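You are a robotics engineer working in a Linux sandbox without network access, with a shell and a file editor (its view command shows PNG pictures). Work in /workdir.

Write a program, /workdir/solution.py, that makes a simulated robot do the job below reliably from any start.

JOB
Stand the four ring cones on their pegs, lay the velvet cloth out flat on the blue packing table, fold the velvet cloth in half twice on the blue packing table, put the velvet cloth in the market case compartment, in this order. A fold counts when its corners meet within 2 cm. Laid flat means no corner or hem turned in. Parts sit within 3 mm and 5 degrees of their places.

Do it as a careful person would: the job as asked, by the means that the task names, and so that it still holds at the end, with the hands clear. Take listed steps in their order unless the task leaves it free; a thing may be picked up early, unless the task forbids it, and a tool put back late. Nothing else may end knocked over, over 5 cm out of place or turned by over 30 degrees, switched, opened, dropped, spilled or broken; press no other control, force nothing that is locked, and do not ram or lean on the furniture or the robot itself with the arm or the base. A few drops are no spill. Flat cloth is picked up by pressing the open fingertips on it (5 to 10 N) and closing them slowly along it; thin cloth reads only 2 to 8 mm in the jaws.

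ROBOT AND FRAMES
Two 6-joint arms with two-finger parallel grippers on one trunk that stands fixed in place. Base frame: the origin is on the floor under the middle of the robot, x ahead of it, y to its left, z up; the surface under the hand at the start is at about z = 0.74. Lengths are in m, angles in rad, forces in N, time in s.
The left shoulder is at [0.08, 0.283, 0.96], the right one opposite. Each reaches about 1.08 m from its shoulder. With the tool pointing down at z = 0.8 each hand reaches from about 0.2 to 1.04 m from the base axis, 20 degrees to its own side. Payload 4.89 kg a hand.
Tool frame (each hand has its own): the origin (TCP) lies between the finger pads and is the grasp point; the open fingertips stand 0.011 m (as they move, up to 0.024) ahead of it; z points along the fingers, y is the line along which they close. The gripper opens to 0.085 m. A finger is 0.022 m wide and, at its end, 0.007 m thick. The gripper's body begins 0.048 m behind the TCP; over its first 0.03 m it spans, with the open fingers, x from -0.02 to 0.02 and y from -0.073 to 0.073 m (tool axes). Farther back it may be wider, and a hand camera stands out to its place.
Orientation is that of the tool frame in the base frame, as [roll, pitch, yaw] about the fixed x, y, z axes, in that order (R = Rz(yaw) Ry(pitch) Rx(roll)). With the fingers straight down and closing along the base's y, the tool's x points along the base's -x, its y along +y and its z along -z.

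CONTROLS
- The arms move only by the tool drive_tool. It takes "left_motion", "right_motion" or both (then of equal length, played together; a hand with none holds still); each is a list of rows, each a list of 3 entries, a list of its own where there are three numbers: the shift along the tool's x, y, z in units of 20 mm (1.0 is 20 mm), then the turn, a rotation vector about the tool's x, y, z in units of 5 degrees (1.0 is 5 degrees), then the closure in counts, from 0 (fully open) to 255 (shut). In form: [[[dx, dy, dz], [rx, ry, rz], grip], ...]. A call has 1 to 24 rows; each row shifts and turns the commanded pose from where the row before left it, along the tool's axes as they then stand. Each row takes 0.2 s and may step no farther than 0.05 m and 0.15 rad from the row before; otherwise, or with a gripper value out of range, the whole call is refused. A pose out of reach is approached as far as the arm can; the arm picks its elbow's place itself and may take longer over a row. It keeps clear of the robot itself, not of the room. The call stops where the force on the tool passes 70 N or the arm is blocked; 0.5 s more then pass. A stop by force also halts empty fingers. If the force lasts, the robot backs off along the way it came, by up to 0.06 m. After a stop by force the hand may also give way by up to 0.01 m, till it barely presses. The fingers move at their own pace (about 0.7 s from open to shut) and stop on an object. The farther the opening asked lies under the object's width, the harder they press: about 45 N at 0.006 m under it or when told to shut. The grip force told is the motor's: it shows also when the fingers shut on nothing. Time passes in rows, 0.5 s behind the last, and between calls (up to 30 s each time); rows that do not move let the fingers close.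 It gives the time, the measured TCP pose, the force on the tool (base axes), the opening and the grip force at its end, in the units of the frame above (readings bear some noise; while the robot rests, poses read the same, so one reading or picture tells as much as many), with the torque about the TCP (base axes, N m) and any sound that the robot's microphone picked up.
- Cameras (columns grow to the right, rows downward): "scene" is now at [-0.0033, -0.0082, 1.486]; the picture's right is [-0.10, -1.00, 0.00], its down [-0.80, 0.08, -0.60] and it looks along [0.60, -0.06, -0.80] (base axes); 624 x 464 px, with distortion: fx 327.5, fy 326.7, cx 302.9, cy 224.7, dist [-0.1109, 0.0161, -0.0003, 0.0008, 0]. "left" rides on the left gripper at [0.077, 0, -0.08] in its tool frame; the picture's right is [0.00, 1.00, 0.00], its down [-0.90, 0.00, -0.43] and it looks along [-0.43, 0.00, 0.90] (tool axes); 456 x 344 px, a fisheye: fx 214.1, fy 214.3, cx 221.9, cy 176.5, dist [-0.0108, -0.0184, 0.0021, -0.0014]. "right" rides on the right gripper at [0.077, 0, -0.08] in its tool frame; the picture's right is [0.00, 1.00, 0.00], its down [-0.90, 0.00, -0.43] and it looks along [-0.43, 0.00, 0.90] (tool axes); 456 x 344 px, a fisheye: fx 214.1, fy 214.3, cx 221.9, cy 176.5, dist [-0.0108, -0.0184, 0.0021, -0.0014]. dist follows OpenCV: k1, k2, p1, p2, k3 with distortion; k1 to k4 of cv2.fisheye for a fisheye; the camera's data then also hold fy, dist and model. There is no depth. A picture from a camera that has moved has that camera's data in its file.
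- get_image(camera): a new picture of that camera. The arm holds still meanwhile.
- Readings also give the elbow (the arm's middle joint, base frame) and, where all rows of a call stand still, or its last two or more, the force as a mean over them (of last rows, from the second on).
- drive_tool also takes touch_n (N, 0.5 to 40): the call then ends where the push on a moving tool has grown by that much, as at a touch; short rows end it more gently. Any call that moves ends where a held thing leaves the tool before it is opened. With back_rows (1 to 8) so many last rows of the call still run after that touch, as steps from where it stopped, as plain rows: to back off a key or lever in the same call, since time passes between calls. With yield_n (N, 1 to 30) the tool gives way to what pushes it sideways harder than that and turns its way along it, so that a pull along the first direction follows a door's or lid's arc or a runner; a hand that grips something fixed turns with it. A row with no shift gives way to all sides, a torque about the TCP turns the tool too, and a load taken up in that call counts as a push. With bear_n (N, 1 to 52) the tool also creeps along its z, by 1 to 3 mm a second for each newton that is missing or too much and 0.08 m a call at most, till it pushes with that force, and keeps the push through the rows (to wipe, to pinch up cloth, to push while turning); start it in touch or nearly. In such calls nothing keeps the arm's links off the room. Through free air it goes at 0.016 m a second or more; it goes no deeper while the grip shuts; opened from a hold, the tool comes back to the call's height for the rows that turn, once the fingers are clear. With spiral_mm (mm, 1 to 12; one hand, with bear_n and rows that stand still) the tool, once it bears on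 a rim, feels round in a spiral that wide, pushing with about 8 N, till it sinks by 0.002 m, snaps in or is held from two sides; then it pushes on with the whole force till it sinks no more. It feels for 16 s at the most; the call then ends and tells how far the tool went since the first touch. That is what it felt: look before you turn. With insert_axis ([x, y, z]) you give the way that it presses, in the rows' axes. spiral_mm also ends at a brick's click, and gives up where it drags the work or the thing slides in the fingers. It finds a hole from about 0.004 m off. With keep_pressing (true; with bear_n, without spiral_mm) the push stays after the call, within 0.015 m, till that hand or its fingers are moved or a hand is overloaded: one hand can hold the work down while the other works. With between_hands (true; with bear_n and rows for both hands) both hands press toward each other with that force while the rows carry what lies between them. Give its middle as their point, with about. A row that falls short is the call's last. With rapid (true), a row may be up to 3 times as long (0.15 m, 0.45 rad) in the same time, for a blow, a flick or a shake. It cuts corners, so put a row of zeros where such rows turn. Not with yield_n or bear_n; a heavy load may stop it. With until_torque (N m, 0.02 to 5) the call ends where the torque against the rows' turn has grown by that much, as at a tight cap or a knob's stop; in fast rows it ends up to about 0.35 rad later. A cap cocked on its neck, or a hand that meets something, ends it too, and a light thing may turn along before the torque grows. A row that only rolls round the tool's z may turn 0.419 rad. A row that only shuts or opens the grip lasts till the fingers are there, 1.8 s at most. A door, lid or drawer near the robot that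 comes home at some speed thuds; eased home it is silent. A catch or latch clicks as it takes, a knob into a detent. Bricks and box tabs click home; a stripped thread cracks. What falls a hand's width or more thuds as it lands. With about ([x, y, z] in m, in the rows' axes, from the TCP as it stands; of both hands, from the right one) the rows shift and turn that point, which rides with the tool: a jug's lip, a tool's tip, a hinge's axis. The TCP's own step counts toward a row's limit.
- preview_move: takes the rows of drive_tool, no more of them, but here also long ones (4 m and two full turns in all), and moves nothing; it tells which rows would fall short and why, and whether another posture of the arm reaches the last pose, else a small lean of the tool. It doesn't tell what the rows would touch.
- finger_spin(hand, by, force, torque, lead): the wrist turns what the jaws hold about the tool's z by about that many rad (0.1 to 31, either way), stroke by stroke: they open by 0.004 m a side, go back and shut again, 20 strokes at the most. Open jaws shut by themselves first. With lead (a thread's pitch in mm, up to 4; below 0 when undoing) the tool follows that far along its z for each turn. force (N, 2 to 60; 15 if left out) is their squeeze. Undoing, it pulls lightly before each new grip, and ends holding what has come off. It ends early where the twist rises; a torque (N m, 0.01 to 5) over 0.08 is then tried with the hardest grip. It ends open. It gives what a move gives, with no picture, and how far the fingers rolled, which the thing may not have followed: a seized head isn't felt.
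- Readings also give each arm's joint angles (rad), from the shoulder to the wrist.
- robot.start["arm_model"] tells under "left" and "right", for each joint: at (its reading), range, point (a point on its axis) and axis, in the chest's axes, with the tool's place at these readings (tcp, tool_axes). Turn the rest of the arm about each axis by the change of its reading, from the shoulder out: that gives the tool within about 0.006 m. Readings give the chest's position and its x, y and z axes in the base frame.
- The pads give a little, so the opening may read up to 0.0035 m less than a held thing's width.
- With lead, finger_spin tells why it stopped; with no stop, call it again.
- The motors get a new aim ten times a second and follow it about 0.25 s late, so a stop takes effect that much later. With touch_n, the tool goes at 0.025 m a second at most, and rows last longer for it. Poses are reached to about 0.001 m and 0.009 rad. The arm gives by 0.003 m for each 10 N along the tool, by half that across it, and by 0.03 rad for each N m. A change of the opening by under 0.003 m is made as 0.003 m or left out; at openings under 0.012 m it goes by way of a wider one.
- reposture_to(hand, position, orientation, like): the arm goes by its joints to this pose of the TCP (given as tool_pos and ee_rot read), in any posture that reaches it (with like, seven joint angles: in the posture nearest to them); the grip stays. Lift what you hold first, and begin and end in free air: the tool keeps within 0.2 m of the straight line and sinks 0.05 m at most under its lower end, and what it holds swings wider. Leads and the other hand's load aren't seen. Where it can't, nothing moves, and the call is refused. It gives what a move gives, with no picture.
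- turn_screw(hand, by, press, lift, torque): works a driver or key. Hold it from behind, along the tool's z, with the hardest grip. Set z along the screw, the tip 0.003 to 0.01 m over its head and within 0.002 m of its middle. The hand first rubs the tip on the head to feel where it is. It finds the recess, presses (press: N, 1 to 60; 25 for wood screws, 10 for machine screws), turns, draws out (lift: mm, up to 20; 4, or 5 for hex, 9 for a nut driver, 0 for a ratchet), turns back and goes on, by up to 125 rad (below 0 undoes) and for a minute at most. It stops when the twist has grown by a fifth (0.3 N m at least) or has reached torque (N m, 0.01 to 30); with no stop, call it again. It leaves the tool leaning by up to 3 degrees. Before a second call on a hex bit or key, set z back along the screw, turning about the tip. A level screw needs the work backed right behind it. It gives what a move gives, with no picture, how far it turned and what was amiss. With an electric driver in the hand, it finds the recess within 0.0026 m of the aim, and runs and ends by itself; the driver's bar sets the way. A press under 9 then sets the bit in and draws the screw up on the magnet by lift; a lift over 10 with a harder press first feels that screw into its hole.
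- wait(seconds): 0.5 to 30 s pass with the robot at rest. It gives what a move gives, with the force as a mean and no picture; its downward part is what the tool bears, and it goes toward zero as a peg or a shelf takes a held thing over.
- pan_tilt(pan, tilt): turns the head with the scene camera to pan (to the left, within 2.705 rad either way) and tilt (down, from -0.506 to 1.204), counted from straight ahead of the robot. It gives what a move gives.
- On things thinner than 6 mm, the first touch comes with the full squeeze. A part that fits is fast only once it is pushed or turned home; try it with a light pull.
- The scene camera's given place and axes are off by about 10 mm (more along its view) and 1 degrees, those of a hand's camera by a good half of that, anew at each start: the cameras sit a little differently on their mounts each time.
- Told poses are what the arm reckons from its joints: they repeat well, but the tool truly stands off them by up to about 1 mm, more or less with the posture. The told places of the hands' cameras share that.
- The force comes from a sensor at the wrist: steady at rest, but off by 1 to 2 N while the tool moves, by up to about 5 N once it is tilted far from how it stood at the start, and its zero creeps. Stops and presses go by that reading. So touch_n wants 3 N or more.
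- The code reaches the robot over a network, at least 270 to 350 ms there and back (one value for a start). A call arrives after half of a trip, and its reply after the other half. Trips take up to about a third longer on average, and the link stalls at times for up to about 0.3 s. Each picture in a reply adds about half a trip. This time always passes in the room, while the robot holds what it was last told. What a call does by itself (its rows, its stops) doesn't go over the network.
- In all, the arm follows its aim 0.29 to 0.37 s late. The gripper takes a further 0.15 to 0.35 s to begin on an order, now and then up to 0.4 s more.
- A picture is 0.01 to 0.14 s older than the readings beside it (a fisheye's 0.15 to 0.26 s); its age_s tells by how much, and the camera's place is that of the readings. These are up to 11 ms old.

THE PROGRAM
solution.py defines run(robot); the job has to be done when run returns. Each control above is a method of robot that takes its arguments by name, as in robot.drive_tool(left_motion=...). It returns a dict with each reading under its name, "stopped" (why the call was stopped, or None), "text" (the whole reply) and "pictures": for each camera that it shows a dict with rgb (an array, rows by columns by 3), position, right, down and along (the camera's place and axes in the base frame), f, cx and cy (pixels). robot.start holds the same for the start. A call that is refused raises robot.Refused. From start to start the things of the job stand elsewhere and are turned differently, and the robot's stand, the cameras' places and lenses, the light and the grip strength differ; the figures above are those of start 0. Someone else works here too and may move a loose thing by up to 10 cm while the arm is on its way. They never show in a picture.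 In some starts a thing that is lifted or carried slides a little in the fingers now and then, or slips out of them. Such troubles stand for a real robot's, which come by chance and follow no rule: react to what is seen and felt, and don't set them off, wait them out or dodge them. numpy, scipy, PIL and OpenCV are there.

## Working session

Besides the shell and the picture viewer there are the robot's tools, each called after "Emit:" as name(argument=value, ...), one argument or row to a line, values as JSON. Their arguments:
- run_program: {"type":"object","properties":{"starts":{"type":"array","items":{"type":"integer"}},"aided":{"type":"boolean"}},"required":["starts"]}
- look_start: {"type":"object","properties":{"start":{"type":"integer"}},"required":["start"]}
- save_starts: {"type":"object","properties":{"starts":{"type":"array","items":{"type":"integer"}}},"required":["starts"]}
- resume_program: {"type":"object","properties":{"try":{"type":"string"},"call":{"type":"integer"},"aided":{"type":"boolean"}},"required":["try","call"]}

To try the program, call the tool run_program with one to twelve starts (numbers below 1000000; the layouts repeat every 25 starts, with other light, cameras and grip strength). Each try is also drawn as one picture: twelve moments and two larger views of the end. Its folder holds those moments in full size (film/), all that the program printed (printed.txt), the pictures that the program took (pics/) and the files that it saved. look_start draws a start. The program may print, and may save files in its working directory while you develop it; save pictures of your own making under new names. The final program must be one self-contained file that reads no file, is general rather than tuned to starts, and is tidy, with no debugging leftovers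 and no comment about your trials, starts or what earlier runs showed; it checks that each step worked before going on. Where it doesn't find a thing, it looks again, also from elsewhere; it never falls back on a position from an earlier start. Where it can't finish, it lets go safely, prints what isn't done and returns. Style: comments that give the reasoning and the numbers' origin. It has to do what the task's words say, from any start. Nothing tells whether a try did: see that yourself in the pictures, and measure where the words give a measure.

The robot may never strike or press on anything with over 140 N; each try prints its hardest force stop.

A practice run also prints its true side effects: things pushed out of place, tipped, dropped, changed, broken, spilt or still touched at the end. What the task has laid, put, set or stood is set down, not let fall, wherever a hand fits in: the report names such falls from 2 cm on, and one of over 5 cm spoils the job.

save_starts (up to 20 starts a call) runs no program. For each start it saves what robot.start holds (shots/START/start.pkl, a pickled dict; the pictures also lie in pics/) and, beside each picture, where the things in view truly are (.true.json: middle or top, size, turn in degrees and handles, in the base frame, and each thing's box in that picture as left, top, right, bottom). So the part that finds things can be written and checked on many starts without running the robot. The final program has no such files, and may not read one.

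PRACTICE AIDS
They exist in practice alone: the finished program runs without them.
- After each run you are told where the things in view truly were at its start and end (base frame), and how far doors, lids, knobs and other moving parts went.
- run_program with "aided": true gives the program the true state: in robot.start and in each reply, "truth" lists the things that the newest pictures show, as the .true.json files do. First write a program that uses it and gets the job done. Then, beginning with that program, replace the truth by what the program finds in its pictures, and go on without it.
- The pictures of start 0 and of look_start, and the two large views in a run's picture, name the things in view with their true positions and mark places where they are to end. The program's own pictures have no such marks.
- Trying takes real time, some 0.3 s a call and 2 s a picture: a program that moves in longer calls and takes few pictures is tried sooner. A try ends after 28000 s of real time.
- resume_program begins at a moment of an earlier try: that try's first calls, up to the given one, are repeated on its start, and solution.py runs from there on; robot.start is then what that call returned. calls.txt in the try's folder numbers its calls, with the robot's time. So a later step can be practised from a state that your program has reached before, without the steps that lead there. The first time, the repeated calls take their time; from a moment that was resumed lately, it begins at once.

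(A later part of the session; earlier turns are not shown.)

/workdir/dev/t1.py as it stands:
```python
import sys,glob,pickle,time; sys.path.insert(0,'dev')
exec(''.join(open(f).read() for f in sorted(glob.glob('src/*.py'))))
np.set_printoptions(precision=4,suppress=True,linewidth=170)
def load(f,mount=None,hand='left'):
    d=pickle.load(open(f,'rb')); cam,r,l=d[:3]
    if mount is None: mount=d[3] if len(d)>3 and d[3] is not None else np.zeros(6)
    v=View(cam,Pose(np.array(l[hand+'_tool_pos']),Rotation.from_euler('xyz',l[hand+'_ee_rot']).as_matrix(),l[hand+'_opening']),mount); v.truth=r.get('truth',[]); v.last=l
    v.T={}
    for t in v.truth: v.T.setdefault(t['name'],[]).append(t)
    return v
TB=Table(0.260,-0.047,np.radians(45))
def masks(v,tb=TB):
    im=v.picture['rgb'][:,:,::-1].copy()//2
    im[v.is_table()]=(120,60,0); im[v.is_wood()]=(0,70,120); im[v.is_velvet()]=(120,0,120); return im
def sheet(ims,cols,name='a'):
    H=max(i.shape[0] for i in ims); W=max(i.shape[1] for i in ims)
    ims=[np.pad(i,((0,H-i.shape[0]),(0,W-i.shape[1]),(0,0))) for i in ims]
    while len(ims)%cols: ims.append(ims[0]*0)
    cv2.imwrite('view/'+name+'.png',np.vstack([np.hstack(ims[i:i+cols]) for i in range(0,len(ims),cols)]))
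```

Emit:
run_program(
  starts=[0,24,12,5,13,17,18,2,22,19,23,3],
  aided=true,
)

```text
start 0: the program ran to its end; ended at 496 s after 189 calls; force stops 0; side effects: velvet cloth is still touched; picture: runs/021_start0/film.png
truly, at the start (base frame, m): market case middle [0.651, 0.161, 0.756], turned -134.0 degrees; ring cone middle [0.792, 0.075, 0.786], turned 134.0 degrees; ring cone middle [0.746, 0.03, 0.786], turned 134.0 degrees; ring cone middle [0.7, -0.015, 0.786], turned 134.0 degrees; ring cone middle [0.655, -0.059, 0.786], turned 134.0 degrees; velvet cloth middle [0.949, 0.301, 0.755], its own corners [[0.97, 0.364, 0.741], [0.883, 0.323, 0.741], [0.879, 0.163, 0.741], [1.029, 0.34, 0.741]], 35% lying open; blue packing table top [0.902, 0.23, 0.74], turned 135.0 degrees; market case compartment top [0.624, 0.133, 0.746], turned -134.0 degrees; grey cone board middle [0.723, 0.008, 0.743], turned -136.0 degrees
truly, at the end (base frame, m): market case middle [0.65, 0.163, 0.756], turned -132.0 degrees; ring cone middle [0.658, 0.288, 0.786], turned -87.0 degrees; ring cone middle [0.697, 0.253, 0.786], turned 172.0 degrees; ring cone middle [0.735, 0.218, 0.786], turned -84.0 degrees; ring cone middle [0.774, 0.183, 0.786], turned 143.0 degrees; velvet cloth middle [0.456, -0.069, 0.745], its own corners [[0.395, -0.172, 0.741], [0.403, -0.147, 0.753], [0.36, -0.058, 0.746], [0.344, -0.055, 0.741]], 31% lying open; blue packing table top [0.902, 0.23, 0.74], turned 135.0 degrees; market case compartment top [0.624, 0.134, 0.746], turned -132.0 degrees; grey cone board middle [0.72, 0.001, 0.743], turned -134.0 degrees
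CRASH Mishap('a hand has no cloth')

start 24: the program ran to its end; ended at 494 s after 193 calls; force stops 0; side effects: none; picture: runs/021_start24/film.png
truly, at the start (base frame, m): market case middle [0.645, 0.174, 0.756], turned -134.0 degrees; ring cone middle [0.829, 0.111, 0.786], turned 139.0 degrees; ring cone middle [0.786, 0.063, 0.786], turned 139.0 degrees; ring cone middle [0.744, 0.015, 0.786], turned 139.0 degrees; ring cone middle [0.702, -0.033, 0.786], turned 139.0 degrees; velvet cloth middle [0.949, 0.301, 0.755], its own corners [[0.97, 0.364, 0.741], [0.883, 0.323, 0.741], [0.879, 0.163, 0.741], [1.029, 0.34, 0.741]], 35% lying open; blue packing table top [0.902, 0.23, 0.74], turned 135.0 degrees; market case compartment top [0.618, 0.146, 0.746], turned -134.0 degrees; grey cone board middle [0.765, 0.039, 0.743], turned -131.0 degrees
truly, at the end (base frame, m): market case middle [0.644, 0.176, 0.756], turned -133.0 degrees; ring cone middle [0.654, 0.301, 0.786], turned -177.0 degrees; ring cone middle [0.692, 0.265, 0.786], turned 176.0 degrees; ring cone middle [0.73, 0.23, 0.786], turned -84.0 degrees; ring cone middle [0.768, 0.195, 0.786], turned 147.0 degrees; velvet cloth middle [0.629, 0.144, 0.757], its own corners [[0.573, 0.074, 0.747], [0.531, 0.129, 0.752], [0.529, 0.17, 0.747], [0.579, 0.114, 0.747]], 24% lying open; blue packing table top [0.902, 0.23, 0.74], turned 135.0 degrees; market case compartment top [0.617, 0.148, 0.746], turned -133.0 degrees

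start 12: the program ran to its end; ended at 457 s after 178 calls; force stops 0; side effects: velvet cloth is still touched; picture: runs/021_start12/film.png
truly, at the start (base frame, m): market case middle [0.628, 0.128, 0.756], turned -134.0 degrees; ring cone middle [0.841, 0.082, 0.786], turned 159.0 degrees; ring cone middle [0.818, 0.023, 0.786], turned 159.0 degrees; ring cone middle [0.796, -0.037, 0.786], turned 159.0 degrees; ring cone middle [0.773, -0.097, 0.786], turned 159.0 degrees; velvet cloth middle [0.949, 0.301, 0.755], its own corners [[0.97, 0.364, 0.741], [0.883, 0.323, 0.741], [0.879, 0.163, 0.741], [1.029, 0.34, 0.741]], 35% lying open; blue packing table top [0.902, 0.23, 0.74], turned 135.0 degrees; market case compartment top [0.602, 0.1, 0.746], turned -134.0 degrees; grey cone board middle [0.807, -0.007, 0.743], turned -111.0 degrees
truly, at the end (base frame, m): market case middle [0.624, 0.129, 0.756], turned -133.0 degrees; ring cone middle [0.634, 0.254, 0.786], turned -174.0 degrees; ring cone middle [0.672, 0.219, 0.786], turned 176.0 degrees; ring cone middle [0.71, 0.184, 0.786], turned -174.0 degrees; ring cone middle [0.748, 0.148, 0.786], turned 166.0 degrees; velvet cloth middle [0.447, -0.074, 0.745], its own corners [[0.392, -0.183, 0.741], [0.409, -0.182, 0.745], [0.34, -0.035, 0.744], [0.34, -0.058, 0.741]], 33% lying open; blue packing table top [0.902, 0.23, 0.74], turned 135.0 degrees; market case compartment top [0.598, 0.1, 0.746], turned -133.0 degrees; grey cone board middle [0.807, -0.007, 0.743], turned -111.0 degrees
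CRASH Mishap('a hand has no cloth')

start 5: the program ran to its end; ended at 516 s after 202 calls; force stops 0; side effects: none; picture: runs/021_start5/film.png
truly, at the start (base frame, m): market case middle [0.671, 0.18, 0.756], turned -135.0 degrees; ring cone middle [0.9, 0.088, 0.786], turned 141.0 degrees; ring cone middle [0.859, 0.038, 0.786], turned 141.0 degrees; ring cone middle [0.819, -0.012, 0.786], turned 141.0 degrees; ring cone middle [0.778, -0.061, 0.786], turned 141.0 degrees; velvet cloth middle [0.949, 0.301, 0.755], its own corners [[0.97, 0.364, 0.741], [0.883, 0.323, 0.741], [0.879, 0.163, 0.741], [1.029, 0.34, 0.741]], 35% lying open; blue packing table top [0.902, 0.23, 0.74], turned 135.0 degrees; market case compartment top [0.643, 0.152, 0.746], turned -135.0 degrees; grey cone board middle [0.839, 0.013, 0.743], turned -129.0 degrees
truly, at the end (base frame, m): market case middle [0.668, 0.183, 0.756], turned -134.0 degrees; ring cone middle [0.679, 0.308, 0.786], turned 177.0 degrees; ring cone middle [0.717, 0.272, 0.786], turned 177.0 degrees; ring cone middle [0.754, 0.236, 0.786], turned 167.0 degrees; ring cone middle [0.792, 0.2, 0.786], turned 137.0 degrees; velvet cloth middle [0.641, 0.159, 0.754], its own corners [[0.54, 0.155, 0.747], [0.55, 0.14, 0.751], [0.544, 0.165, 0.75], [0.548, 0.168, 0.747]], 24% lying open; blue packing table top [0.902, 0.23, 0.74], turned 135.0 degrees; market case compartment top [0.641, 0.155, 0.746], turned -134.0 degrees
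cones, trying again: stopped in row 6 (left hand): the held thing left the tool; the commanded pose is now the measured one

start 13: the program ran to its end; ended at 737 s after 262 calls; force stops 0; side effects: none; picture: runs/021_start13/film.png
truly, at the start (base frame, m): market case middle [0.635, 0.139, 0.756], turned -129.0 degrees; ring cone middle [0.876, 0.061, 0.786], turned 123.0 degrees; ring cone middle [0.822, 0.026, 0.786], turned 123.0 degrees; ring cone middle [0.768, -0.009, 0.786], turned 123.0 degrees; ring cone middle [0.715, -0.044, 0.786], turned 123.0 degrees; velvet cloth middle [0.949, 0.301, 0.755], its own corners [[0.97, 0.364, 0.741], [0.883, 0.323, 0.741], [0.879, 0.163, 0.741], [1.029, 0.34, 0.741]], 35% lying open; blue packing table top [0.902, 0.23, 0.74], turned 135.0 degrees; market case compartment top [0.61, 0.109, 0.746], turned -129.0 degrees; grey cone board middle [0.795, 0.008, 0.743], turned -147.0 degrees
truly, at the end (base frame, m): market case middle [0.662, 0.214, 0.756], turned -132.0 degrees; ring cone middle [0.701, 0.311, 0.771], turned -84.0 degrees; ring cone middle [0.663, 0.35, 0.775], turned -50.0 degrees; ring cone middle [0.716, 0.33, 0.783], turned -126.0 degrees; ring cone middle [0.635, 0.186, 0.786], turned -179.0 degrees; velvet cloth middle [0.949, 0.301, 0.755], its own corners [[0.97, 0.364, 0.741], [0.883, 0.323, 0.741], [0.879, 0.163, 0.741], [1.029, 0.34, 0.741]], 35% lying open; blue packing table top [0.902, 0.23, 0.74], turned 135.0 degrees; market case compartment top [0.636, 0.185, 0.746], turned -132.0 degrees; grey cone board middle [0.795, 0.008, 0.743], turned -147.0 degrees
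cones, trying again: the cone is no longer where it was
cones, trying again: the cone didn't find its peg
cones, trying again: the jaws didn't close on a cone
cones, trying again: the jaws didn't close on a cone
cones, trying again: stopped in row 1 (left hand): the held thing left the tool; the commanded pose is now the measured one
cones, trying again: stopped in row 1 (left hand): the held thing left the tool; the commanded pose is now the measured one
cones, trying again: the cone didn't find its peg
cones, trying again: the cone didn't find its peg
cones, trying again: the cone didn't find its peg
cones, trying again: the cone didn't find its peg
cones, trying again: stopped in row 9 (left hand): the held thing left the tool; the commanded pose is now the measured one
cones, trying again: the cone didn't find its peg
cones, trying again: the cone didn't find its peg
cones, trying again: the cone didn't find its peg
CRASH Unfinished('not all cones are on their pegs')

start 17: the program ran to its end; ended at 578 s after 205 calls; force stops 0; side effects: none; picture: runs/021_start17/film.png
truly, at the start (base frame, m): market case middle [0.627, 0.116, 0.756], turned -134.0 degrees; ring cone middle [0.833, 0.08, 0.786], turned 132.0 degrees; ring cone middle [0.785, 0.037, 0.786], turned 132.0 degrees; ring cone middle [0.737, -0.006, 0.786], turned 132.0 degrees; ring cone middle [0.689, -0.048, 0.786], turned 132.0 degrees; velvet cloth middle [0.949, 0.301, 0.755], its own corners [[0.97, 0.364, 0.741], [0.883, 0.323, 0.741], [0.879, 0.163, 0.741], [1.029, 0.34, 0.741]], 35% lying open; blue packing table top [0.902, 0.23, 0.74], turned 135.0 degrees; market case compartment top [0.6, 0.088, 0.746], turned -134.0 degrees; grey cone board middle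 [0.761, 0.016, 0.743], turned -138.0 degrees
truly, at the end (base frame, m): market case middle [0.624, 0.121, 0.756], turned -132.0 degrees; ring cone middle [0.631, 0.246, 0.786], turned -179.0 degrees; ring cone middle [0.67, 0.211, 0.786], turned -90.0 degrees; ring cone middle [0.709, 0.176, 0.786], turned -89.0 degrees; ring cone middle [0.748, 0.142, 0.786], turned 140.0 degrees; velvet cloth middle [0.61, 0.096, 0.751], its own corners [[0.506, 0.078, 0.747], [0.521, 0.06, 0.751], [0.516, 0.104, 0.752], [0.513, 0.1, 0.747]], 26% lying open; blue packing table top [0.902, 0.23, 0.74], turned 135.0 degrees; market case compartment top [0.598, 0.092, 0.746], turned -132.0 degrees

start 18: the program ran to its end; ended at 565 s after 228 calls; force stops 0; side effects: none; picture: runs/021_start18/film.png
truly, at the start (base frame, m): market case middle [0.634, 0.156, 0.756], turned -136.0 degrees; ring cone middle [0.892, 0.071, 0.786], turned 136.0 degrees; ring cone middle [0.848, 0.024, 0.786], turned 136.0 degrees; ring cone middle [0.804, -0.022, 0.786], turned 136.0 degrees; ring cone middle [0.76, -0.068, 0.786], turned 136.0 degrees; velvet cloth middle [0.949, 0.301, 0.755], its own corners [[0.97, 0.364, 0.741], [0.883, 0.323, 0.741], [0.879, 0.163, 0.741], [1.029, 0.34, 0.741]], 35% lying open; blue packing table top [0.902, 0.23, 0.74], turned 135.0 degrees; market case compartment top [0.606, 0.129, 0.746], turned -136.0 degrees; grey cone board middle [0.826, 0.001, 0.743], turned -134.0 degrees
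truly, at the end (base frame, m): market case middle [0.644, 0.215, 0.756], turned -137.0 degrees; ring cone middle [0.624, 0.292, 0.786], turned 178.0 degrees; ring cone middle [0.663, 0.339, 0.786], turned 176.0 degrees; ring cone middle [0.699, 0.3, 0.786], turned 179.0 degrees; ring cone middle [0.733, 0.262, 0.786], turned 139.0 degrees; velvet cloth middle [0.949, 0.301, 0.755], its own corners [[0.97, 0.364, 0.741], [0.883, 0.323, 0.741], [0.879, 0.163, 0.741], [1.029, 0.34, 0.741]], 35% lying open; blue packing table top [0.902, 0.23, 0.74], turned 135.0 degrees; market case compartment top [0.615, 0.188, 0.746], turned -137.0 degrees; grey cone board middle [0.826, 0.001, 0.743], turned -134.0 degrees
cones, trying again: stopped in row 14 (left hand): the held thing left the tool; the commanded pose is now the measured one
cones, trying again: the fingers met something beside the cone
cones, trying again: the fingers met something beside the cone
cones, trying again: the fingers met something beside the cone
cones, trying again: the fingers met something beside the cone
cones, trying again: the fingers met something beside the cone
cones, trying again: the fingers met something beside the cone
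cones, trying again: the fingers met something beside the cone
cones, trying again: the fingers met something beside the cone
cones, trying again: the fingers met something beside the cone
cones, trying again: the fingers met something beside the cone
cones, trying again: the fingers met something beside the cone
cones, trying again: the cone is no longer where it was
CRASH Unfinished('not all cones are on their pegs')

start 2: the program ran to its end; ended at 559 s after 215 calls; force stops 0; side effects: none; picture: runs/021_start2/film.png
truly, at the start (base frame, m): market case middle [0.619, 0.114, 0.756], turned -133.0 degrees; ring cone middle [0.862, 0.078, 0.786], turned 135.0 degrees; ring cone middle [0.816, 0.033, 0.786], turned 135.0 degrees; ring cone middle [0.771, -0.012, 0.786], turned 135.0 degrees; ring cone middle [0.725, -0.057, 0.786], turned 135.0 degrees; velvet cloth middle [0.949, 0.301, 0.755], its own corners [[0.97, 0.364, 0.741], [0.883, 0.323, 0.741], [0.879, 0.163, 0.741], [1.029, 0.34, 0.741]], 35% lying open; blue packing table top [0.902, 0.23, 0.74], turned 135.0 degrees; market case compartment top [0.593, 0.085, 0.746], turned -133.0 degrees; grey cone board middle [0.794, 0.011, 0.743], turned -135.0 degrees
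truly, at the end (base frame, m): market case middle [0.521, 0.084, 0.756], turned -132.0 degrees; ring cone middle [0.53, 0.209, 0.786], turned 131.0 degrees; ring cone middle [0.568, 0.175, 0.786], turned -87.0 degrees; ring cone middle [0.607, 0.139, 0.786], turned -86.0 degrees; ring cone middle [0.645, 0.104, 0.786], turned 141.0 degrees; velvet cloth middle [0.398, -0.08, 0.745], its own corners [[0.293, -0.11, 0.742], [0.305, -0.086, 0.745], [0.307, -0.088, 0.747], [0.304, -0.086, 0.741]], 25% lying open; blue packing table top [0.902, 0.23, 0.74], turned 135.0 degrees; market case compartment top [0.495, 0.056, 0.746], turned -132.0 degrees; grey cone board middle [0.792, 0.008, 0.743], turned -135.0 degrees
cones, trying again: stopped in row 7 (left hand): the held thing left the tool; the commanded pose is now the measured one
CRASH Mishap('a hand has no cloth')

start 22: the program ran to its end; ended at 473 s after 186 calls; force stops 0; side effects: none; picture: runs/021_start22/film.png
truly, at the start (base frame, m): market case middle [0.617, 0.123, 0.756], turned -133.0 degrees; ring cone middle [0.825, 0.072, 0.786], turned 154.0 degrees; ring cone middle [0.797, 0.015, 0.786], turned 154.0 degrees; ring cone middle [0.769, -0.043, 0.786], turned 154.0 degrees; ring cone middle [0.741, -0.1, 0.786], turned 154.0 degrees; velvet cloth middle [0.949, 0.301, 0.755], its own corners [[0.97, 0.364, 0.741], [0.883, 0.323, 0.741], [0.879, 0.163, 0.741], [1.029, 0.34, 0.741]], 35% lying open; blue packing table top [0.902, 0.23, 0.74], turned 135.0 degrees; market case compartment top [0.59, 0.094, 0.746], turned -133.0 degrees; grey cone board middle [0.783, -0.014, 0.743], turned -116.0 degrees
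truly, at the end (base frame, m): market case middle [0.618, 0.124, 0.756], turned -133.0 degrees; ring cone middle [0.629, 0.249, 0.786], turned -179.0 degrees; ring cone middle [0.667, 0.214, 0.786], turned -180.0 degrees; ring cone middle [0.705, 0.178, 0.786], turned -180.0 degrees; ring cone middle [0.743, 0.142, 0.786], turned 160.0 degrees; velvet cloth middle [0.598, 0.091, 0.755], its own corners [[0.516, 0.043, 0.747], [0.499, 0.075, 0.748], [0.497, 0.091, 0.75], [0.536, 0.084, 0.747]], 25% lying open; blue packing table top [0.902, 0.23, 0.74], turned 135.0 degrees; market case compartment top [0.592, 0.096, 0.746], turned -133.0 degrees

start 19: the program ran to its end; ended at 612 s after 233 calls; force stops 0; side effects: none; picture: runs/021_start19/film.png
truly, at the start (base frame, m): market case middle [0.603, 0.124, 0.756], turned -134.0 degrees; ring cone middle [0.882, 0.034, 0.786], turned 110.0 degrees; ring cone middle [0.822, 0.012, 0.786], turned 110.0 degrees; ring cone middle [0.762, -0.011, 0.786], turned 110.0 degrees; ring cone middle [0.702, -0.033, 0.786], turned 110.0 degrees; velvet cloth middle [0.949, 0.301, 0.755], its own corners [[0.97, 0.364, 0.741], [0.883, 0.323, 0.741], [0.879, 0.163, 0.741], [1.029, 0.34, 0.741]], 35% lying open; blue packing table top [0.902, 0.23, 0.74], turned 135.0 degrees; market case compartment top [0.576, 0.096, 0.746], turned -134.0 degrees; grey cone board middle [0.792, 0.001, 0.743], turned -160.0 degrees
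truly, at the end (base frame, m): market case middle [0.6, 0.126, 0.756], turned -132.0 degrees; ring cone middle [0.684, 0.182, 0.786], turned -112.0 degrees; ring cone middle [0.723, 0.147, 0.786], turned 108.0 degrees; ring cone middle [0.607, 0.251, 0.786], turned 28.0 degrees; ring cone middle [0.646, 0.217, 0.786], turned 119.0 degrees; velvet cloth middle [0.573, 0.103, 0.755], its own corners [[0.464, 0.113, 0.747], [0.493, 0.067, 0.75], [0.489, 0.094, 0.754], [0.528, 0.139, 0.747]], 25% lying open; blue packing table top [0.902, 0.23, 0.74], turned 135.0 degrees; market case compartment top [0.574, 0.097, 0.746], turned -132.0 degrees
cones, trying again: the fallen cone is no longer where it was
cones, trying again: the fallen cone is no longer where it was

start 23: the program ran to its end; ended at 651 s after 252 calls; force stops 0; side effects: none; picture: runs/021_start23/film.png
truly, at the start (base frame, m): market case middle [0.654, 0.142, 0.756], turned -136.0 degrees; ring cone middle [0.857, 0.074, 0.786], turned 127.0 degrees; ring cone middle [0.806, 0.036, 0.786], turned 127.0 degrees; ring cone middle [0.754, -0.003, 0.786], turned 127.0 degrees; ring cone middle [0.703, -0.041, 0.786], turned 127.0 degrees; velvet cloth middle [0.949, 0.301, 0.755], its own corners [[0.97, 0.364, 0.741], [0.883, 0.323, 0.741], [0.879, 0.163, 0.741], [1.029, 0.34, 0.741]], 35% lying open; blue packing table top [0.902, 0.23, 0.74], turned 135.0 degrees; market case compartment top [0.626, 0.115, 0.746], turned -136.0 degrees; grey cone board middle [0.78, 0.017, 0.743], turned -143.0 degrees
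truly, at the end (base frame, m): market case middle [0.65, 0.143, 0.756], turned -135.0 degrees; ring cone middle [0.663, 0.267, 0.786], turned 133.0 degrees; ring cone middle [0.774, 0.158, 0.786], turned -112.0 degrees; ring cone middle [0.7, 0.231, 0.786], turned -53.0 degrees; ring cone middle [0.737, 0.194, 0.786], turned 132.0 degrees; velvet cloth middle [0.635, 0.113, 0.758], its own corners [[0.547, 0.074, 0.761], [0.579, 0.083, 0.762], [0.551, 0.111, 0.754], [0.571, 0.105, 0.747]], 23% lying open; blue packing table top [0.902, 0.23, 0.74], turned 135.0 degrees; market case compartment top [0.622, 0.115, 0.746], turned -135.0 degrees
cones, trying again: stopped in row 17 (left hand): the held thing left the tool; the commanded pose is now the measured one

start 3: the program ran to its end; ended at 334 s after 146 calls; force stops 0; side effects: velvet cloth on the floor; picture: runs/021_start3/film.png
truly, at the start (base frame, m): market case middle [0.611, 0.132, 0.756], turned -137.0 degrees; ring cone middle [0.868, 0.091, 0.786], turned 140.0 degrees; ring cone middle [0.827, 0.042, 0.786], turned 140.0 degrees; ring cone middle [0.786, -0.007, 0.786], turned 140.0 degrees; ring cone middle [0.745, -0.056, 0.786], turned 140.0 degrees; velvet cloth middle [0.949, 0.301, 0.755], its own corners [[0.97, 0.364, 0.741], [0.883, 0.323, 0.741], [0.879, 0.163, 0.741], [1.029, 0.34, 0.741]], 35% lying open; blue packing table top [0.902, 0.23, 0.74], turned 135.0 degrees; market case compartment top [0.583, 0.105, 0.746], turned -137.0 degrees; grey cone board middle [0.807, 0.017, 0.743], turned -130.0 degrees
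truly, at the end (base frame, m): market case middle [0.749, 0.273, 0.756], turned -139.0 degrees; ring cone middle [0.771, 0.396, 0.786], turned 172.0 degrees; ring cone middle [0.805, 0.357, 0.786], turned 172.0 degrees; ring cone middle [0.84, 0.318, 0.786], turned 172.0 degrees; ring cone middle [0.874, 0.279, 0.786], turned 142.0 degrees; velvet cloth middle [0.456, 0.08, 0.01], its own corners [[0.291, 0.034, 0.001], [0.434, 0.085, 0.001], [0.663, 0.105, 0.011], [0.408, 0.234, 0.001]], 53% lying open; blue packing table top [0.902, 0.23, 0.74], turned 135.0 degrees; market case compartment top [0.72, 0.247, 0.746], turned -139.0 degrees; grey cone board middle [0.807, 0.018, 0.743], turned -130.0 degrees
laying out, trying again: stopped in row 14 (right hand): the held thing left the tool; the commanded pose is now the measured one
laying out, trying again: no two corners are within reach
CRASH Unfinished("the cloth wasn't found")
```

```bash
cd /workdir; cat dev/lg.sh; dev/lg.sh 021 'variant|trying|drape|draw_on|smooth|lay_flat|fold|stow|spread|CRASH|DONE|board' 210 | cut -c1-210 | head -220
```

```text
#!/bin/bash
# lg.sh run pattern : '##' lines of the logs
for d in /workdir/runs/$1*; do echo "== $(basename $d)"; grep '^##' $d/log.txt | grep -E "${2:-.}" | sed 's/^## //; s/array//g; s/, /,/g' | cut -c1-${3:-230}; done
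== 021_start0
variant 0 (0,0)
CONES DONE call 74 t 179.3
spread 0.20705651402455316 [-4.2 -3.2  0. ] pic 23
drape call 96 own [[268,-170,1],[-27,-181,-5],[0,25,-88],[213,34,-79]] open 0.69 top 0.759 
board (([ 0.363 ,-0.2914]),np.float64(44.63911736017185)) [(([ 0.3667,-0.2889]),44.0)] pic 26
draw_on call 119 own [[301,-322,1],[8,-320,1],[9,-25,6],[287,-36,20]] open 0.97 top 0.76 
smooth call 126 own [[301,-322,1],[8,-320,1],[9,-25,6],[297,-29,17]] open 0.98 top 0.757 
smooth call 130 own [[301,-322,1],[8,-320,1],[7,-25,4],[297,-29,17]] open 0.98 top 0.757 
lay_flat call 133 own [[301,-322,1],[8,-320,1],[7,-25,4],[297,-29,17]] open 0.98 top 0.757 
fold call 148 own [[306,-53,1],[9,-49,2],[14,-46,5],[306,-70,17]] open 0.51 top 0.757 
fold call 164 own [[-9,-158,1],[17,-149,13],[63,-57,6],[52,-49,1]] open 0.33 top 0.767 
board (([ 0.466,-0.291]),np.float64(45.61014073373291)) [(([ 0.4636,-0.2892]),46.0)] pic 34
CRASH Traceback (most recent call last):
== 021_start12
variant 12 (0,0)
CONES DONE call 69 t 146.2
spread 0.2064945519862449 [-1.5 -2.   0. ] pic 24
drape call 97 own [[283,-162,1],[-13,-181,1],[1,56,-81],[235,35,-103]] open 0.67 top 0.752 
board (([ 0.4127,-0.3631]),np.float64(69.41349741117914)) [(([ 0.4145,-0.3572]),69.0)] pic 27
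draw_on call 115 own [[310,-318,1],[14,-316,1],[14,-22,2],[289,-36,22]] open 0.99 top 0.762 
smooth call 122 own [[310,-318,1],[14,-316,1],[14,-22,2],[302,-24,16]] open 1.0 top 0.756 
smooth call 126 own [[310,-318,1],[14,-316,1],[13,-22,2],[302,-24,16]] open 1.0 top 0.756 
lay_flat call 129 own [[310,-318,1],[14,-316,1],[13,-22,2],[302,-24,16]] open 1.0 top 0.756 
fold call 144 own [[305,-48,1],[7,-67,2],[14,-45,1],[304,-50,18]] open 0.52 top 0.758 
fold call 160 own [[-12,-175,1],[-7,-185,5],[65,-41,5],[48,-56,1]] open 0.34 top 0.771 
CRASH Traceback (most recent call last):
== 021_start13
variant 13 (-55,35)
cones,trying again: the cone is no longer where it was
cones,trying again: the cone didn't find its peg
cones,trying again: the jaws didn't close on a cone
cones,trying again: the jaws didn't close on a cone
cones,trying again: stopped in row 1 (left hand): the held thing left the tool; the commanded pose is now the measured one
cones,trying again: stopped in row 1 (left hand): the held thing left the tool; the commanded pose is now the measured one
cones,trying again: the cone didn't find its peg
cones,trying again: the cone didn't find its peg
cones,trying again: the cone didn't find its peg
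cones,trying again: the cone didn't find its peg
cones,trying again: stopped in row 9 (left hand): the held thing left the tool; the commanded pose is now the measured one
cones,trying again: the cone didn't find its peg
cones,trying again: the cone didn't find its peg
cones,trying again: the cone didn't find its peg
CRASH Traceback (most recent call last):
== 021_start17
variant 17 (-55,35)
CONES DONE call 75 t 200.7
spread 0.2224795720959567 [-3.1 -2.8 -0.7] pic 24
drape call 103 own [[280,-171,1],[-16,-173,0],[-21,11,-100],[251,36,-98]] open 0.65 top 0.747 
board (([ 0.3964,-0.3135]),np.float64(41.96533809386414)) [(([ 0.3977,-0.3108]),42.0)] pic 27
draw_on call 128 own [[306,-321,1],[13,-317,1],[11,-20,1],[293,-33,22]] open 1.0 top 0.762 
smooth call 135 own [[313,-314,1],[18,-312,1],[14,-18,1],[307,-19,14]] open 1.0 top 0.754 
smooth call 139 own [[313,-314,1],[18,-312,1],[13,-17,1],[307,-19,14]] open 1.0 top 0.754 
lay_flat call 142 own [[313,-314,1],[18,-312,1],[13,-17,1],[307,-19,14]] open 1.0 top 0.754 
fold call 157 own [[319,-58,1],[24,-49,1],[23,-49,3],[312,-60,15]] open 0.5 top 0.755 
fold call 173 own [[51,-49,1],[50,-67,7],[68,-48,5],[67,-40,1]] open 0.27 top 0.761 
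board (([ 0.4607,-0.3136]),np.float64(43.28418735990528)) [(([ 0.4592,-0.312 ]),42.0)] pic 35
stow call 205 own [[263,-85,7],[261,-109,11],[289,-74,12],[284,-75,7]] open 0.26 top 0.774 
== 021_start18
variant 18 (-100,80)
cones,trying again: stopped in row 14 (left hand): the held thing left the tool; the commanded pose is now the measured one
cones,trying again: the fingers met something beside the cone
cones,trying again: the fingers met something beside the cone
cones,trying again: the fingers met something beside the cone
cones,trying again: the fingers met something beside the cone
cones,trying again: the fingers met something beside the cone
cones,trying again: the fingers met something beside the cone
cones,trying again: the fingers met something beside the cone
cones,trying again: the fingers met something beside the cone
cones,trying again: the fingers met something beside the cone
cones,trying again: the fingers met something beside the cone
cones,trying again: the fingers met something beside the cone
cones,trying again: the cone is no longer where it was
CRASH Traceback (most recent call last):
== 021_start19
variant 19 (-100,0)
cones,trying again: the fallen cone is no longer where it was
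cones,trying again: the fallen cone is no longer where it was
CONES DONE call 100 t 225.8
spread 0.22635841049097333 [-2.  -1.6 -0.2] pic 34
drape call 128 own [[287,-180,1],[-9,-192,1],[-26,23,-85],[239,33,-90]] open 0.7 top 0.746 
board (([ 0.4096,-0.3468]),np.float64(20.934103020349298)) [(([ 0.4094,-0.3437]),20.0)] pic 37
draw_on call 152 own [[309,-318,1],[16,-322,1],[6,-25,7],[287,-27,20]] open 1.0 top 0.76 
smooth call 163 own [[309,-318,1],[16,-322,1],[6,-25,7],[294,-22,13]] open 1.0 top 0.753 
smooth call 167 own [[309,-318,1],[16,-322,1],[5,-25,4],[294,-22,13]] open 1.0 top 0.753 
lay_flat call 170 own [[309,-318,1],[16,-322,1],[5,-25,4],[294,-22,13]] open 1.0 top 0.753 
fold call 185 own [[309,-49,1],[12,-47,1],[7,-47,7],[298,-49,13]] open 0.51 top 0.753 
fold call 201 own [[55,-22,1],[48,-57,7],[64,-41,9],[85,-14,1]] open 0.28 top 0.762 
board (([ 0.4603,-0.3479]),np.float64(21.28361731201279)) [(([ 0.4589,-0.3454]),21.0)] pic 47
stow call 233 own [[258,-32,7],[246,-85,10],[262,-63,14],[322,-59,7]] open 0.25 top 0.769 
== 021_start2
variant 2 (-100,80)
cones,trying again: stopped in row 7 (left hand): the held thing left the tool; the commanded pose is now the measured one
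CONES DONE call 87 t 206.2
spread 0.2223150917054441 [-1.9 -1.4 -0.8] pic 27
drape call 115 own [[270,-199,8],[-22,-174,-2],[1,10,-101],[272,37,-77]] open 0.71 top 0.748 
board (([ 0.418,-0.339]),np.float64(44.988120429209474)) [(([ 0.4195,-0.3378]),45.0)] pic 30
draw_on call 140 own [[304,-318,6],[9,-320,1],[3,-26,1],[286,-27,20]] open 0.99 top 0.76 
smooth call 147 own [[317,-305,6],[23,-309,1],[11,-18,1],[299,-13,19]] open 1.0 top 0.759 
smooth call 151 own [[317,-305,6],[23,-309,1],[11,-16,1],[299,-13,19]] open 1.0 top 0.759 
lay_flat call 158 own [[317,-305,6],[23,-309,1],[11,-16,1],[299,-13,19]] open 1.0 top 0.759 
fold call 173 own [[315,-50,1],[18,-49,1],[14,-50,3],[304,-51,18]] open 0.51 top 0.758 
fold call 189 own [[35,-47,2],[61,-42,5],[60,-45,7],[60,-42,1]] open 0.28 top 0.766 
board (([ 0.462,-0.34 ]),np.float64(44.988120429209474)) [(([ 0.4605,-0.3378]),45.0)] pic 40
CRASH Traceback (most recent call last):
== 021_start22
variant 22 (-100,80)
CONES DONE call 68 t 142.6
spread 0.20895035295495432 [-2.5 -3.  -0.2] pic 24
drape call 96 own [[254,-176,1],[-34,-140,-11],[-8,18,-136],[269,27,-100]] open 0.62 top 0.747 
board (([ 0.3918,-0.3498]),np.float64(63.91182213645556)) [(([ 0.3925,-0.3458]),64.0)] pic 27
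draw_on call 116 own [[296,-316,1],[1,-313,1],[-3,-18,4],[281,-23,18]] open 0.99 top 0.758 
smooth call 123 own [[296,-316,1],[1,-313,1],[-3,-18,4],[285,-20,13]] open 0.99 top 0.753 
smooth call 127 own [[296,-316,1],[1,-313,1],[-4,-18,4],[285,-20,13]] open 0.99 top 0.753 
lay_flat call 130 own [[296,-316,1],[1,-313,1],[-4,-18,4],[285,-20,13]] open 0.99 top 0.753 
fold call 145 own [[300,-62,1],[2,-49,1],[-5,-48,6],[284,-52,15]] open 0.52 top 0.755 
fold call 161 own [[48,-48,1],[47,-48,4],[52,-42,8],[64,-40,1]] open 0.26 top 0.768 
stow call 186 own [[244,-117,7],[254,-82,8],[264,-70,10],[287,-102,7]] open 0.25 top 0.778 
== 021_start23
variant 23 (-100,0)
cones,trying again: stopped in row 17 (left hand): the held thing left the tool; the commanded pose is now the measured one
CONES DONE call 121 t 283.2
spread 0.21630425331000774 [-2.4 -2.3 -0.2] pic 37
drape call 149 own [[270,-183,1],[-25,-161,-2],[-9,13,-116],[258,31,-93]] open 0.65 top 0.746 
board (([ 0.3993,-0.3243]),np.float64(37.27544434627403)) [(([ 0.4125,-0.3237]),37.0)] pic 40
draw_on call 174 own [[302,-320,1],[7,-318,1],[3,-22,1],[280,-31,22]] open 1.0 top 0.762 
smooth call 181 own [[302,-320,1],[7,-318,1],[3,-22,1],[289,-25,15]] open 1.0 top 0.755 
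smooth call 185 own [[302,-320,1],[7,-318,1],[3,-22,1],[289,-25,15]] open 1.0 top 0.755 
lay_flat call 188 own [[302,-320,1],[7,-318,1],[3,-22,1],[289,-25,15]] open 1.0 top 0.755 
fold call 203 own [[302,-47,1],[6,-48,1],[-1,-48,1],[291,-47,16]] open 0.51 top 0.756 
fold call 219 own [[52,-29,2],[49,-61,5],[53,-54,7],[68,-25,1]] open 0.29 top 0.758 
board (([ 0.4568,-0.3262]),np.float64(37.62427399829306)) [(([ 0.4691,-0.3253]),38.0)] pic 48
stow call 252 own [[289,-118,21],[318,-135,22],[318,-95,14],[328,-113,7]] open 0.23 top 0.78 
== 021_start24
variant 24 (0,0)
CONES DONE call 70 t 155.3
spread 0.2044289852246985 [-3.7 -3.4  0.1] pic 23
drape call 92 own [[285,-164,1],[-10,-181,1],[-23,14,-100],[245,34,-99]] open 0.66 top 0.747 
board (([ 0.4187,-0.2972]),np.float64(47.82064821086741)) [(([ 0.4161,-0.2976]),49.0)] pic 26
draw_on call 115 own [[307,-321,1],[11,-319,1],[9,-22,3],[284,-40,20]] open 1.0 top 0.76 
smooth call 122 own [[307,-321,1],[11,-319,1],[9,-22,3],[300,-27,15]] open 1.0 top 0.755 
smooth call 126 own [[307,-321,1],[11,-319,1],[9,-22,3],[300,-27,15]] open 1.0 top 0.755 
lay_flat call 129 own [[307,-321,1],[11,-319,1],[9,-22,3],[300,-27,15]] open 1.0 top 0.755 
fold call 144 own [[310,-52,1],[12,-47,2],[11,-46,5],[302,-54,17]] open 0.52 top 0.757 
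fold call 160 own [[43,-50,1],[65,-33,2],[66,-31,9],[63,-43,1]] open 0.27 top 0.756 
board (([ 0.4618,-0.2964]),np.float64(48.28862823994972)) [(([ 0.4578,-0.2956]),49.0)] pic 34
stow call 193 own [[306,-137,7],[315,-68,12],[343,-38,7],[338,-113,7]] open 0.24 top 0.775 
== 021_start3
variant 3 (-100,0)
CONES DONE call 71 t 152.8
laying out,trying again: stopped in row 14 (right hand): the held thing left the tool; the commanded pose is now the measured one
board (([ 0.4319,-0.3444]),np.float64(50.23661017532958)) [(([ 0.4332,-0.3407]),50.0)] pic 26
laying out,trying again: no two corners are within reach
board (([ 0.4335,-0.3447]),np.float64(50.46570872212933)) [(([ 0.4332,-0.3407]),50.0)] pic 29
spread 0.20930379834107168 [-2.8 -3.9 -0.7] pic 32
drape call 133 own [[82,38,-739],[219,-28,-739],[394,-177,-729],[306,95,-739]] open 0.53 top 0.043 
CRASH Traceback (most recent call last):
== 021_start5
variant 5 (-55,35)
cones,trying again: stopped in row 6 (left hand): the held thing left the tool; the commanded pose is now the measured one
CONES DONE call 83 t 178.2
spread 0.22380064789897283 [-2.5 -2.1 -0.2] pic 27
drape call 111 own [[278,-167,1],[-16,-155,0],[-15,20,-119],[260,32,-107]] open 0.62 top 0.746 
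board (([ 0.4537,-0.3692]),np.float64(51.42760359115145)) [(([ 0.4501,-0.3681]),51.0)] pic 30
draw_on call 131 own [[305,-317,1],[11,-318,1],[5,-21,2],[282,-34,22]] open 0.99 top 0.762 
smooth call 138 own [[305,-317,1],[11,-318,1],[5,-21,2],[294,-24,16]] open 0.99 top 0.756 
smooth call 142 own [[305,-317,1],[11,-318,1],[4,-22,2],[294,-24,16]] open 0.99 top 0.756 
lay_flat call 145 own [[305,-317,1],[11,-318,1],[4,-22,2],[294,-24,16]] open 0.99 top 0.756 
fold call 160 own [[305,-49,1],[8,-49,3],[2,-49,4],[295,-51,17]] open 0.51 top 0.757 
fold call 176 own [[48,-33,1],[45,-45,7],[63,-27,4],[63,-31,1]] open 0.27 top 0.769 
stow call 202 own [[340,-56,7],[337,-73,11],[350,-52,10],[355,-52,7]] open 0.24 top 0.777 
```

View /workdir/runs/021_start17/film.png

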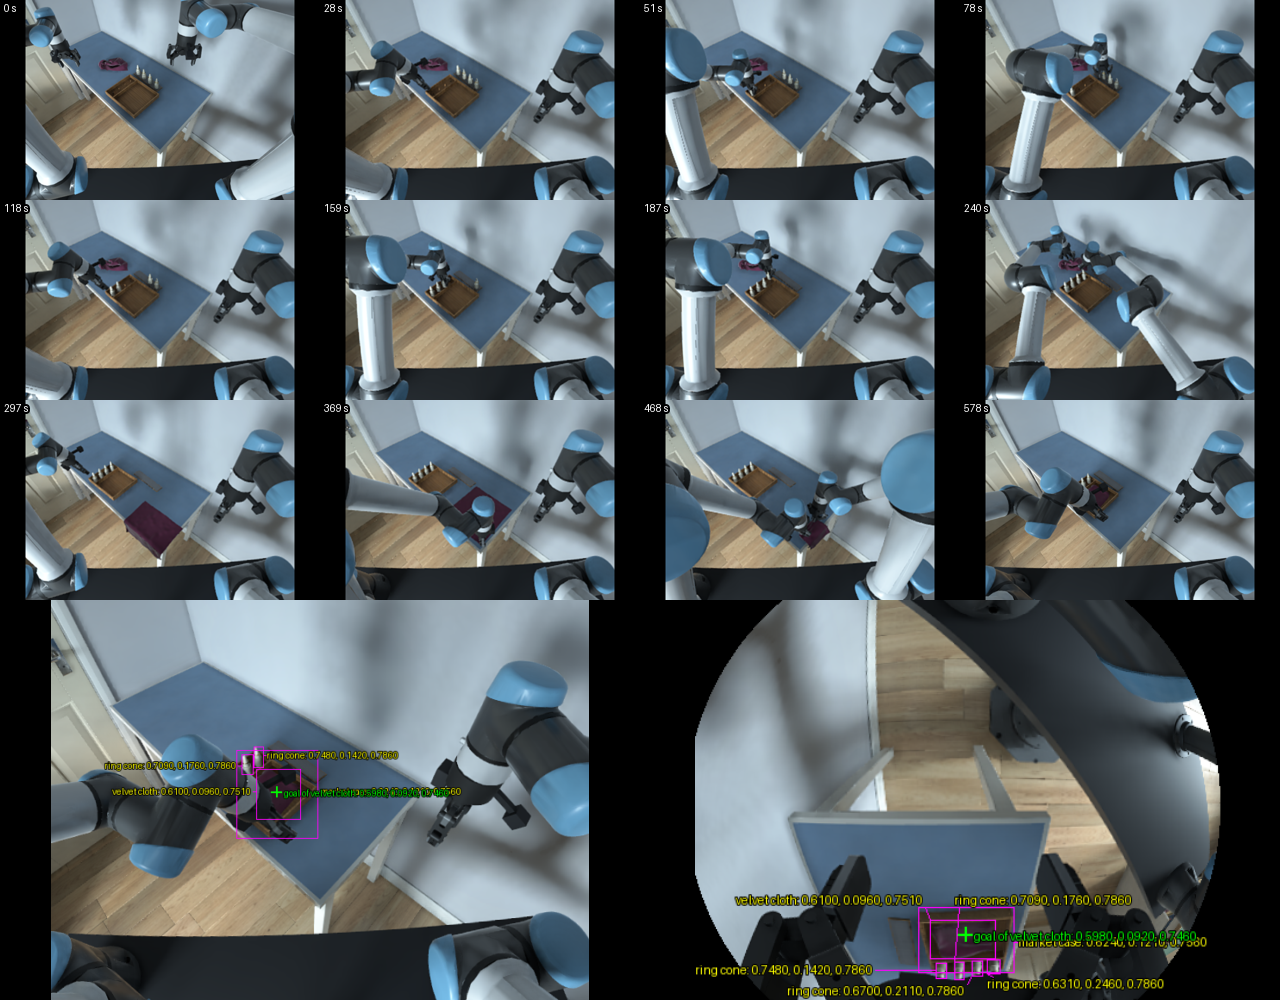

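```bash
cd /workdir; cat dev/o.py; cat dev/show.py; for s in 0 12 17 19 2 22 23 24 5; do echo $s $(grep '^## find' runs/021_start$s/log.txt | sed 's/.*pic //' | tr '\n' ' '); done; ls runs/021_start17 runs/021_start17/film
```

```text
# o.py cols scale run/pNN ... ; env XS, YS
import sys,os; sys.path.insert(0,'dev')
from t1 import *
def ortho(v,xs,ys,z=TOP,res=0.001,outline=False):
    ch=Chart(TB,xs,ys,res,z); px=v.pixels(ch.points).astype(np.float32); im=cv2.remap(v.picture['rgb'],px[...,0],px[...,1],cv2.INTER_CUBIC)[:,:,::-1].copy()
    im=(255*(im/255.)**0.7).astype(np.uint8)
    f=lambda p:tuple(((TB.local(p)-[xs[0],ys[0]])/res).round().astype(int).tolist())
    if outline:
        cl=find_cloth(v,TB,z)[0]
        if cl:
            for p in cl.points[::4]: cv2.circle(im,f(p),0,(0,255,255),-1)
    for t in v.T.get('velvet cloth',[]):
        for i,p in enumerate(t['own_corners']): cv2.circle(im,f(np.array(p)),2,[(0,0,255),(0,255,0),(255,255,0),(0,255,255)][i],-1)
    return im[::-1].copy()
if __name__=='__main__':
    xs=eval(os.environ.get('XS','(-0.03,0.35)')); ys=eval(os.environ.get('YS','(-0.35,0.03)')); ims=[]
    for f in sys.argv[3:]:
        im=ortho(load('runs/'+f+'.pkl'),xs,ys,TOP+0.003,float(sys.argv[2])/1000,'OUT' in os.environ); cv2.putText(im,f.replace('start',''),(3,12),0,0.4,(0,255,255),1); ims.append(im)
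    sheet(ims,int(sys.argv[1]))
import sys,pickle,cv2,numpy as np
# show.py out scale cols files...
out,sc,cols=sys.argv[1],float(sys.argv[2]),int(sys.argv[3]); ims=[]
for f in sys.argv[4:]:
    crop=None
    if '@' in f: f,c=f.split('@'); crop=[int(x) for x in c.split(',')]
    im=pickle.load(open(f,'rb'))[0]['rgb'][:,:,::-1] if f.endswith('pkl') else cv2.imread(f)
    if crop: im=im[crop[1]:crop[3],crop[0]:crop[2]]
    im=cv2.resize(im,None,fx=sc,fy=sc,interpolation=cv2.INTER_CUBIC if sc>=1 else cv2.INTER_AREA).copy()
    cv2.putText(im,f.split('/')[-1][:-4],(3,14),0,0.5,(0,255,255),1); ims.append(im)
H=max(i.shape[0] for i in ims); W=max(i.shape[1] for i in ims)
ims=[np.pad(i,((0,H-i.shape[0]),(0,W-i.shape[1]),(0,0))) for i in ims]
while len(ims)%cols: ims.append(ims[0]*0)
cv2.imwrite('view/'+out+'.png',np.vstack([np.hstack(ims[i:i+cols]) for i in range(0,len(ims),cols)]))
0 19 20 21 24 27 28 29 30 32 37
12 19 21 22 25 28 29 30 31 33 37
17 19 21 22 25 28 29 30 31 33 38 40
19 29 31 32 35 38 41 42 43 45 50 52
2 22 24 25 28 31 32 35 36 38 43
22 19 21 22 25 28 29 30 31 33 37 39
23 32 34 35 38 41 42 43 44 46 51 53
24 19 20 21 24 27 28 29 30 32 37 39
5 22 24 25 28 31 32 33 34 36 40 42
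runs/021_start17:
calls.txt
film
film.png
log.txt
p00.pkl
p01.pkl
p02.pkl
p03.pkl
p04.pkl
p05.pkl
p06.pkl
p07.pkl
p08.pkl
p09.pkl
p10.pkl
p11.pkl
p12.pkl
p13.pkl
p14.pkl
p15.pkl
p16.pkl
p17.pkl
p18.pkl
p19.pkl
p20.pkl
p21.pkl
p22.pkl
p23.pkl
p24.pkl
p25.pkl
p26.pkl
p27.pkl
p28.pkl
p29.pkl
p30.pkl
p31.pkl
p32.pkl
p33.pkl
p34.pkl
p35.pkl
p36.pkl
p37.pkl
p38.pkl
p39.pkl
p40.pkl
pics
printed.txt
solution.py

runs/021_start17/film:
00_0s.png
01_28s.png
02_51s.png
03_78s.png
04_118s.png
05_159s.png
06_187s.png
07_240s.png
08_297s.png
09_369s.png
10_468s.png
11_578s.png
```

```bash
cd /workdir; R=021_start; python3 dev/o.py 4 1.15 ${R}0/p29 ${R}0/p32 ${R}0/p37 ${R}0/p38 ${R}12/p30 ${R}12/p33 ${R}12/p37 ${R}12/p38 ${R}17/p30 ${R}17/p33 ${R}17/p38 ${R}17/p39 ; cp view/a.png view/b.png; python3 dev/o.py 4 1.15 ${R}19/p42 ${R}19/p45 ${R}19/p50 ${R}19/p51 ${R}22/p30 ${R}22/p33 ${R}22/p37 ${R}22/p38 ${R}23/p43 ${R}23/p46 ${R}23/p51 ${R}23/p52
```

```text
(no output)
```

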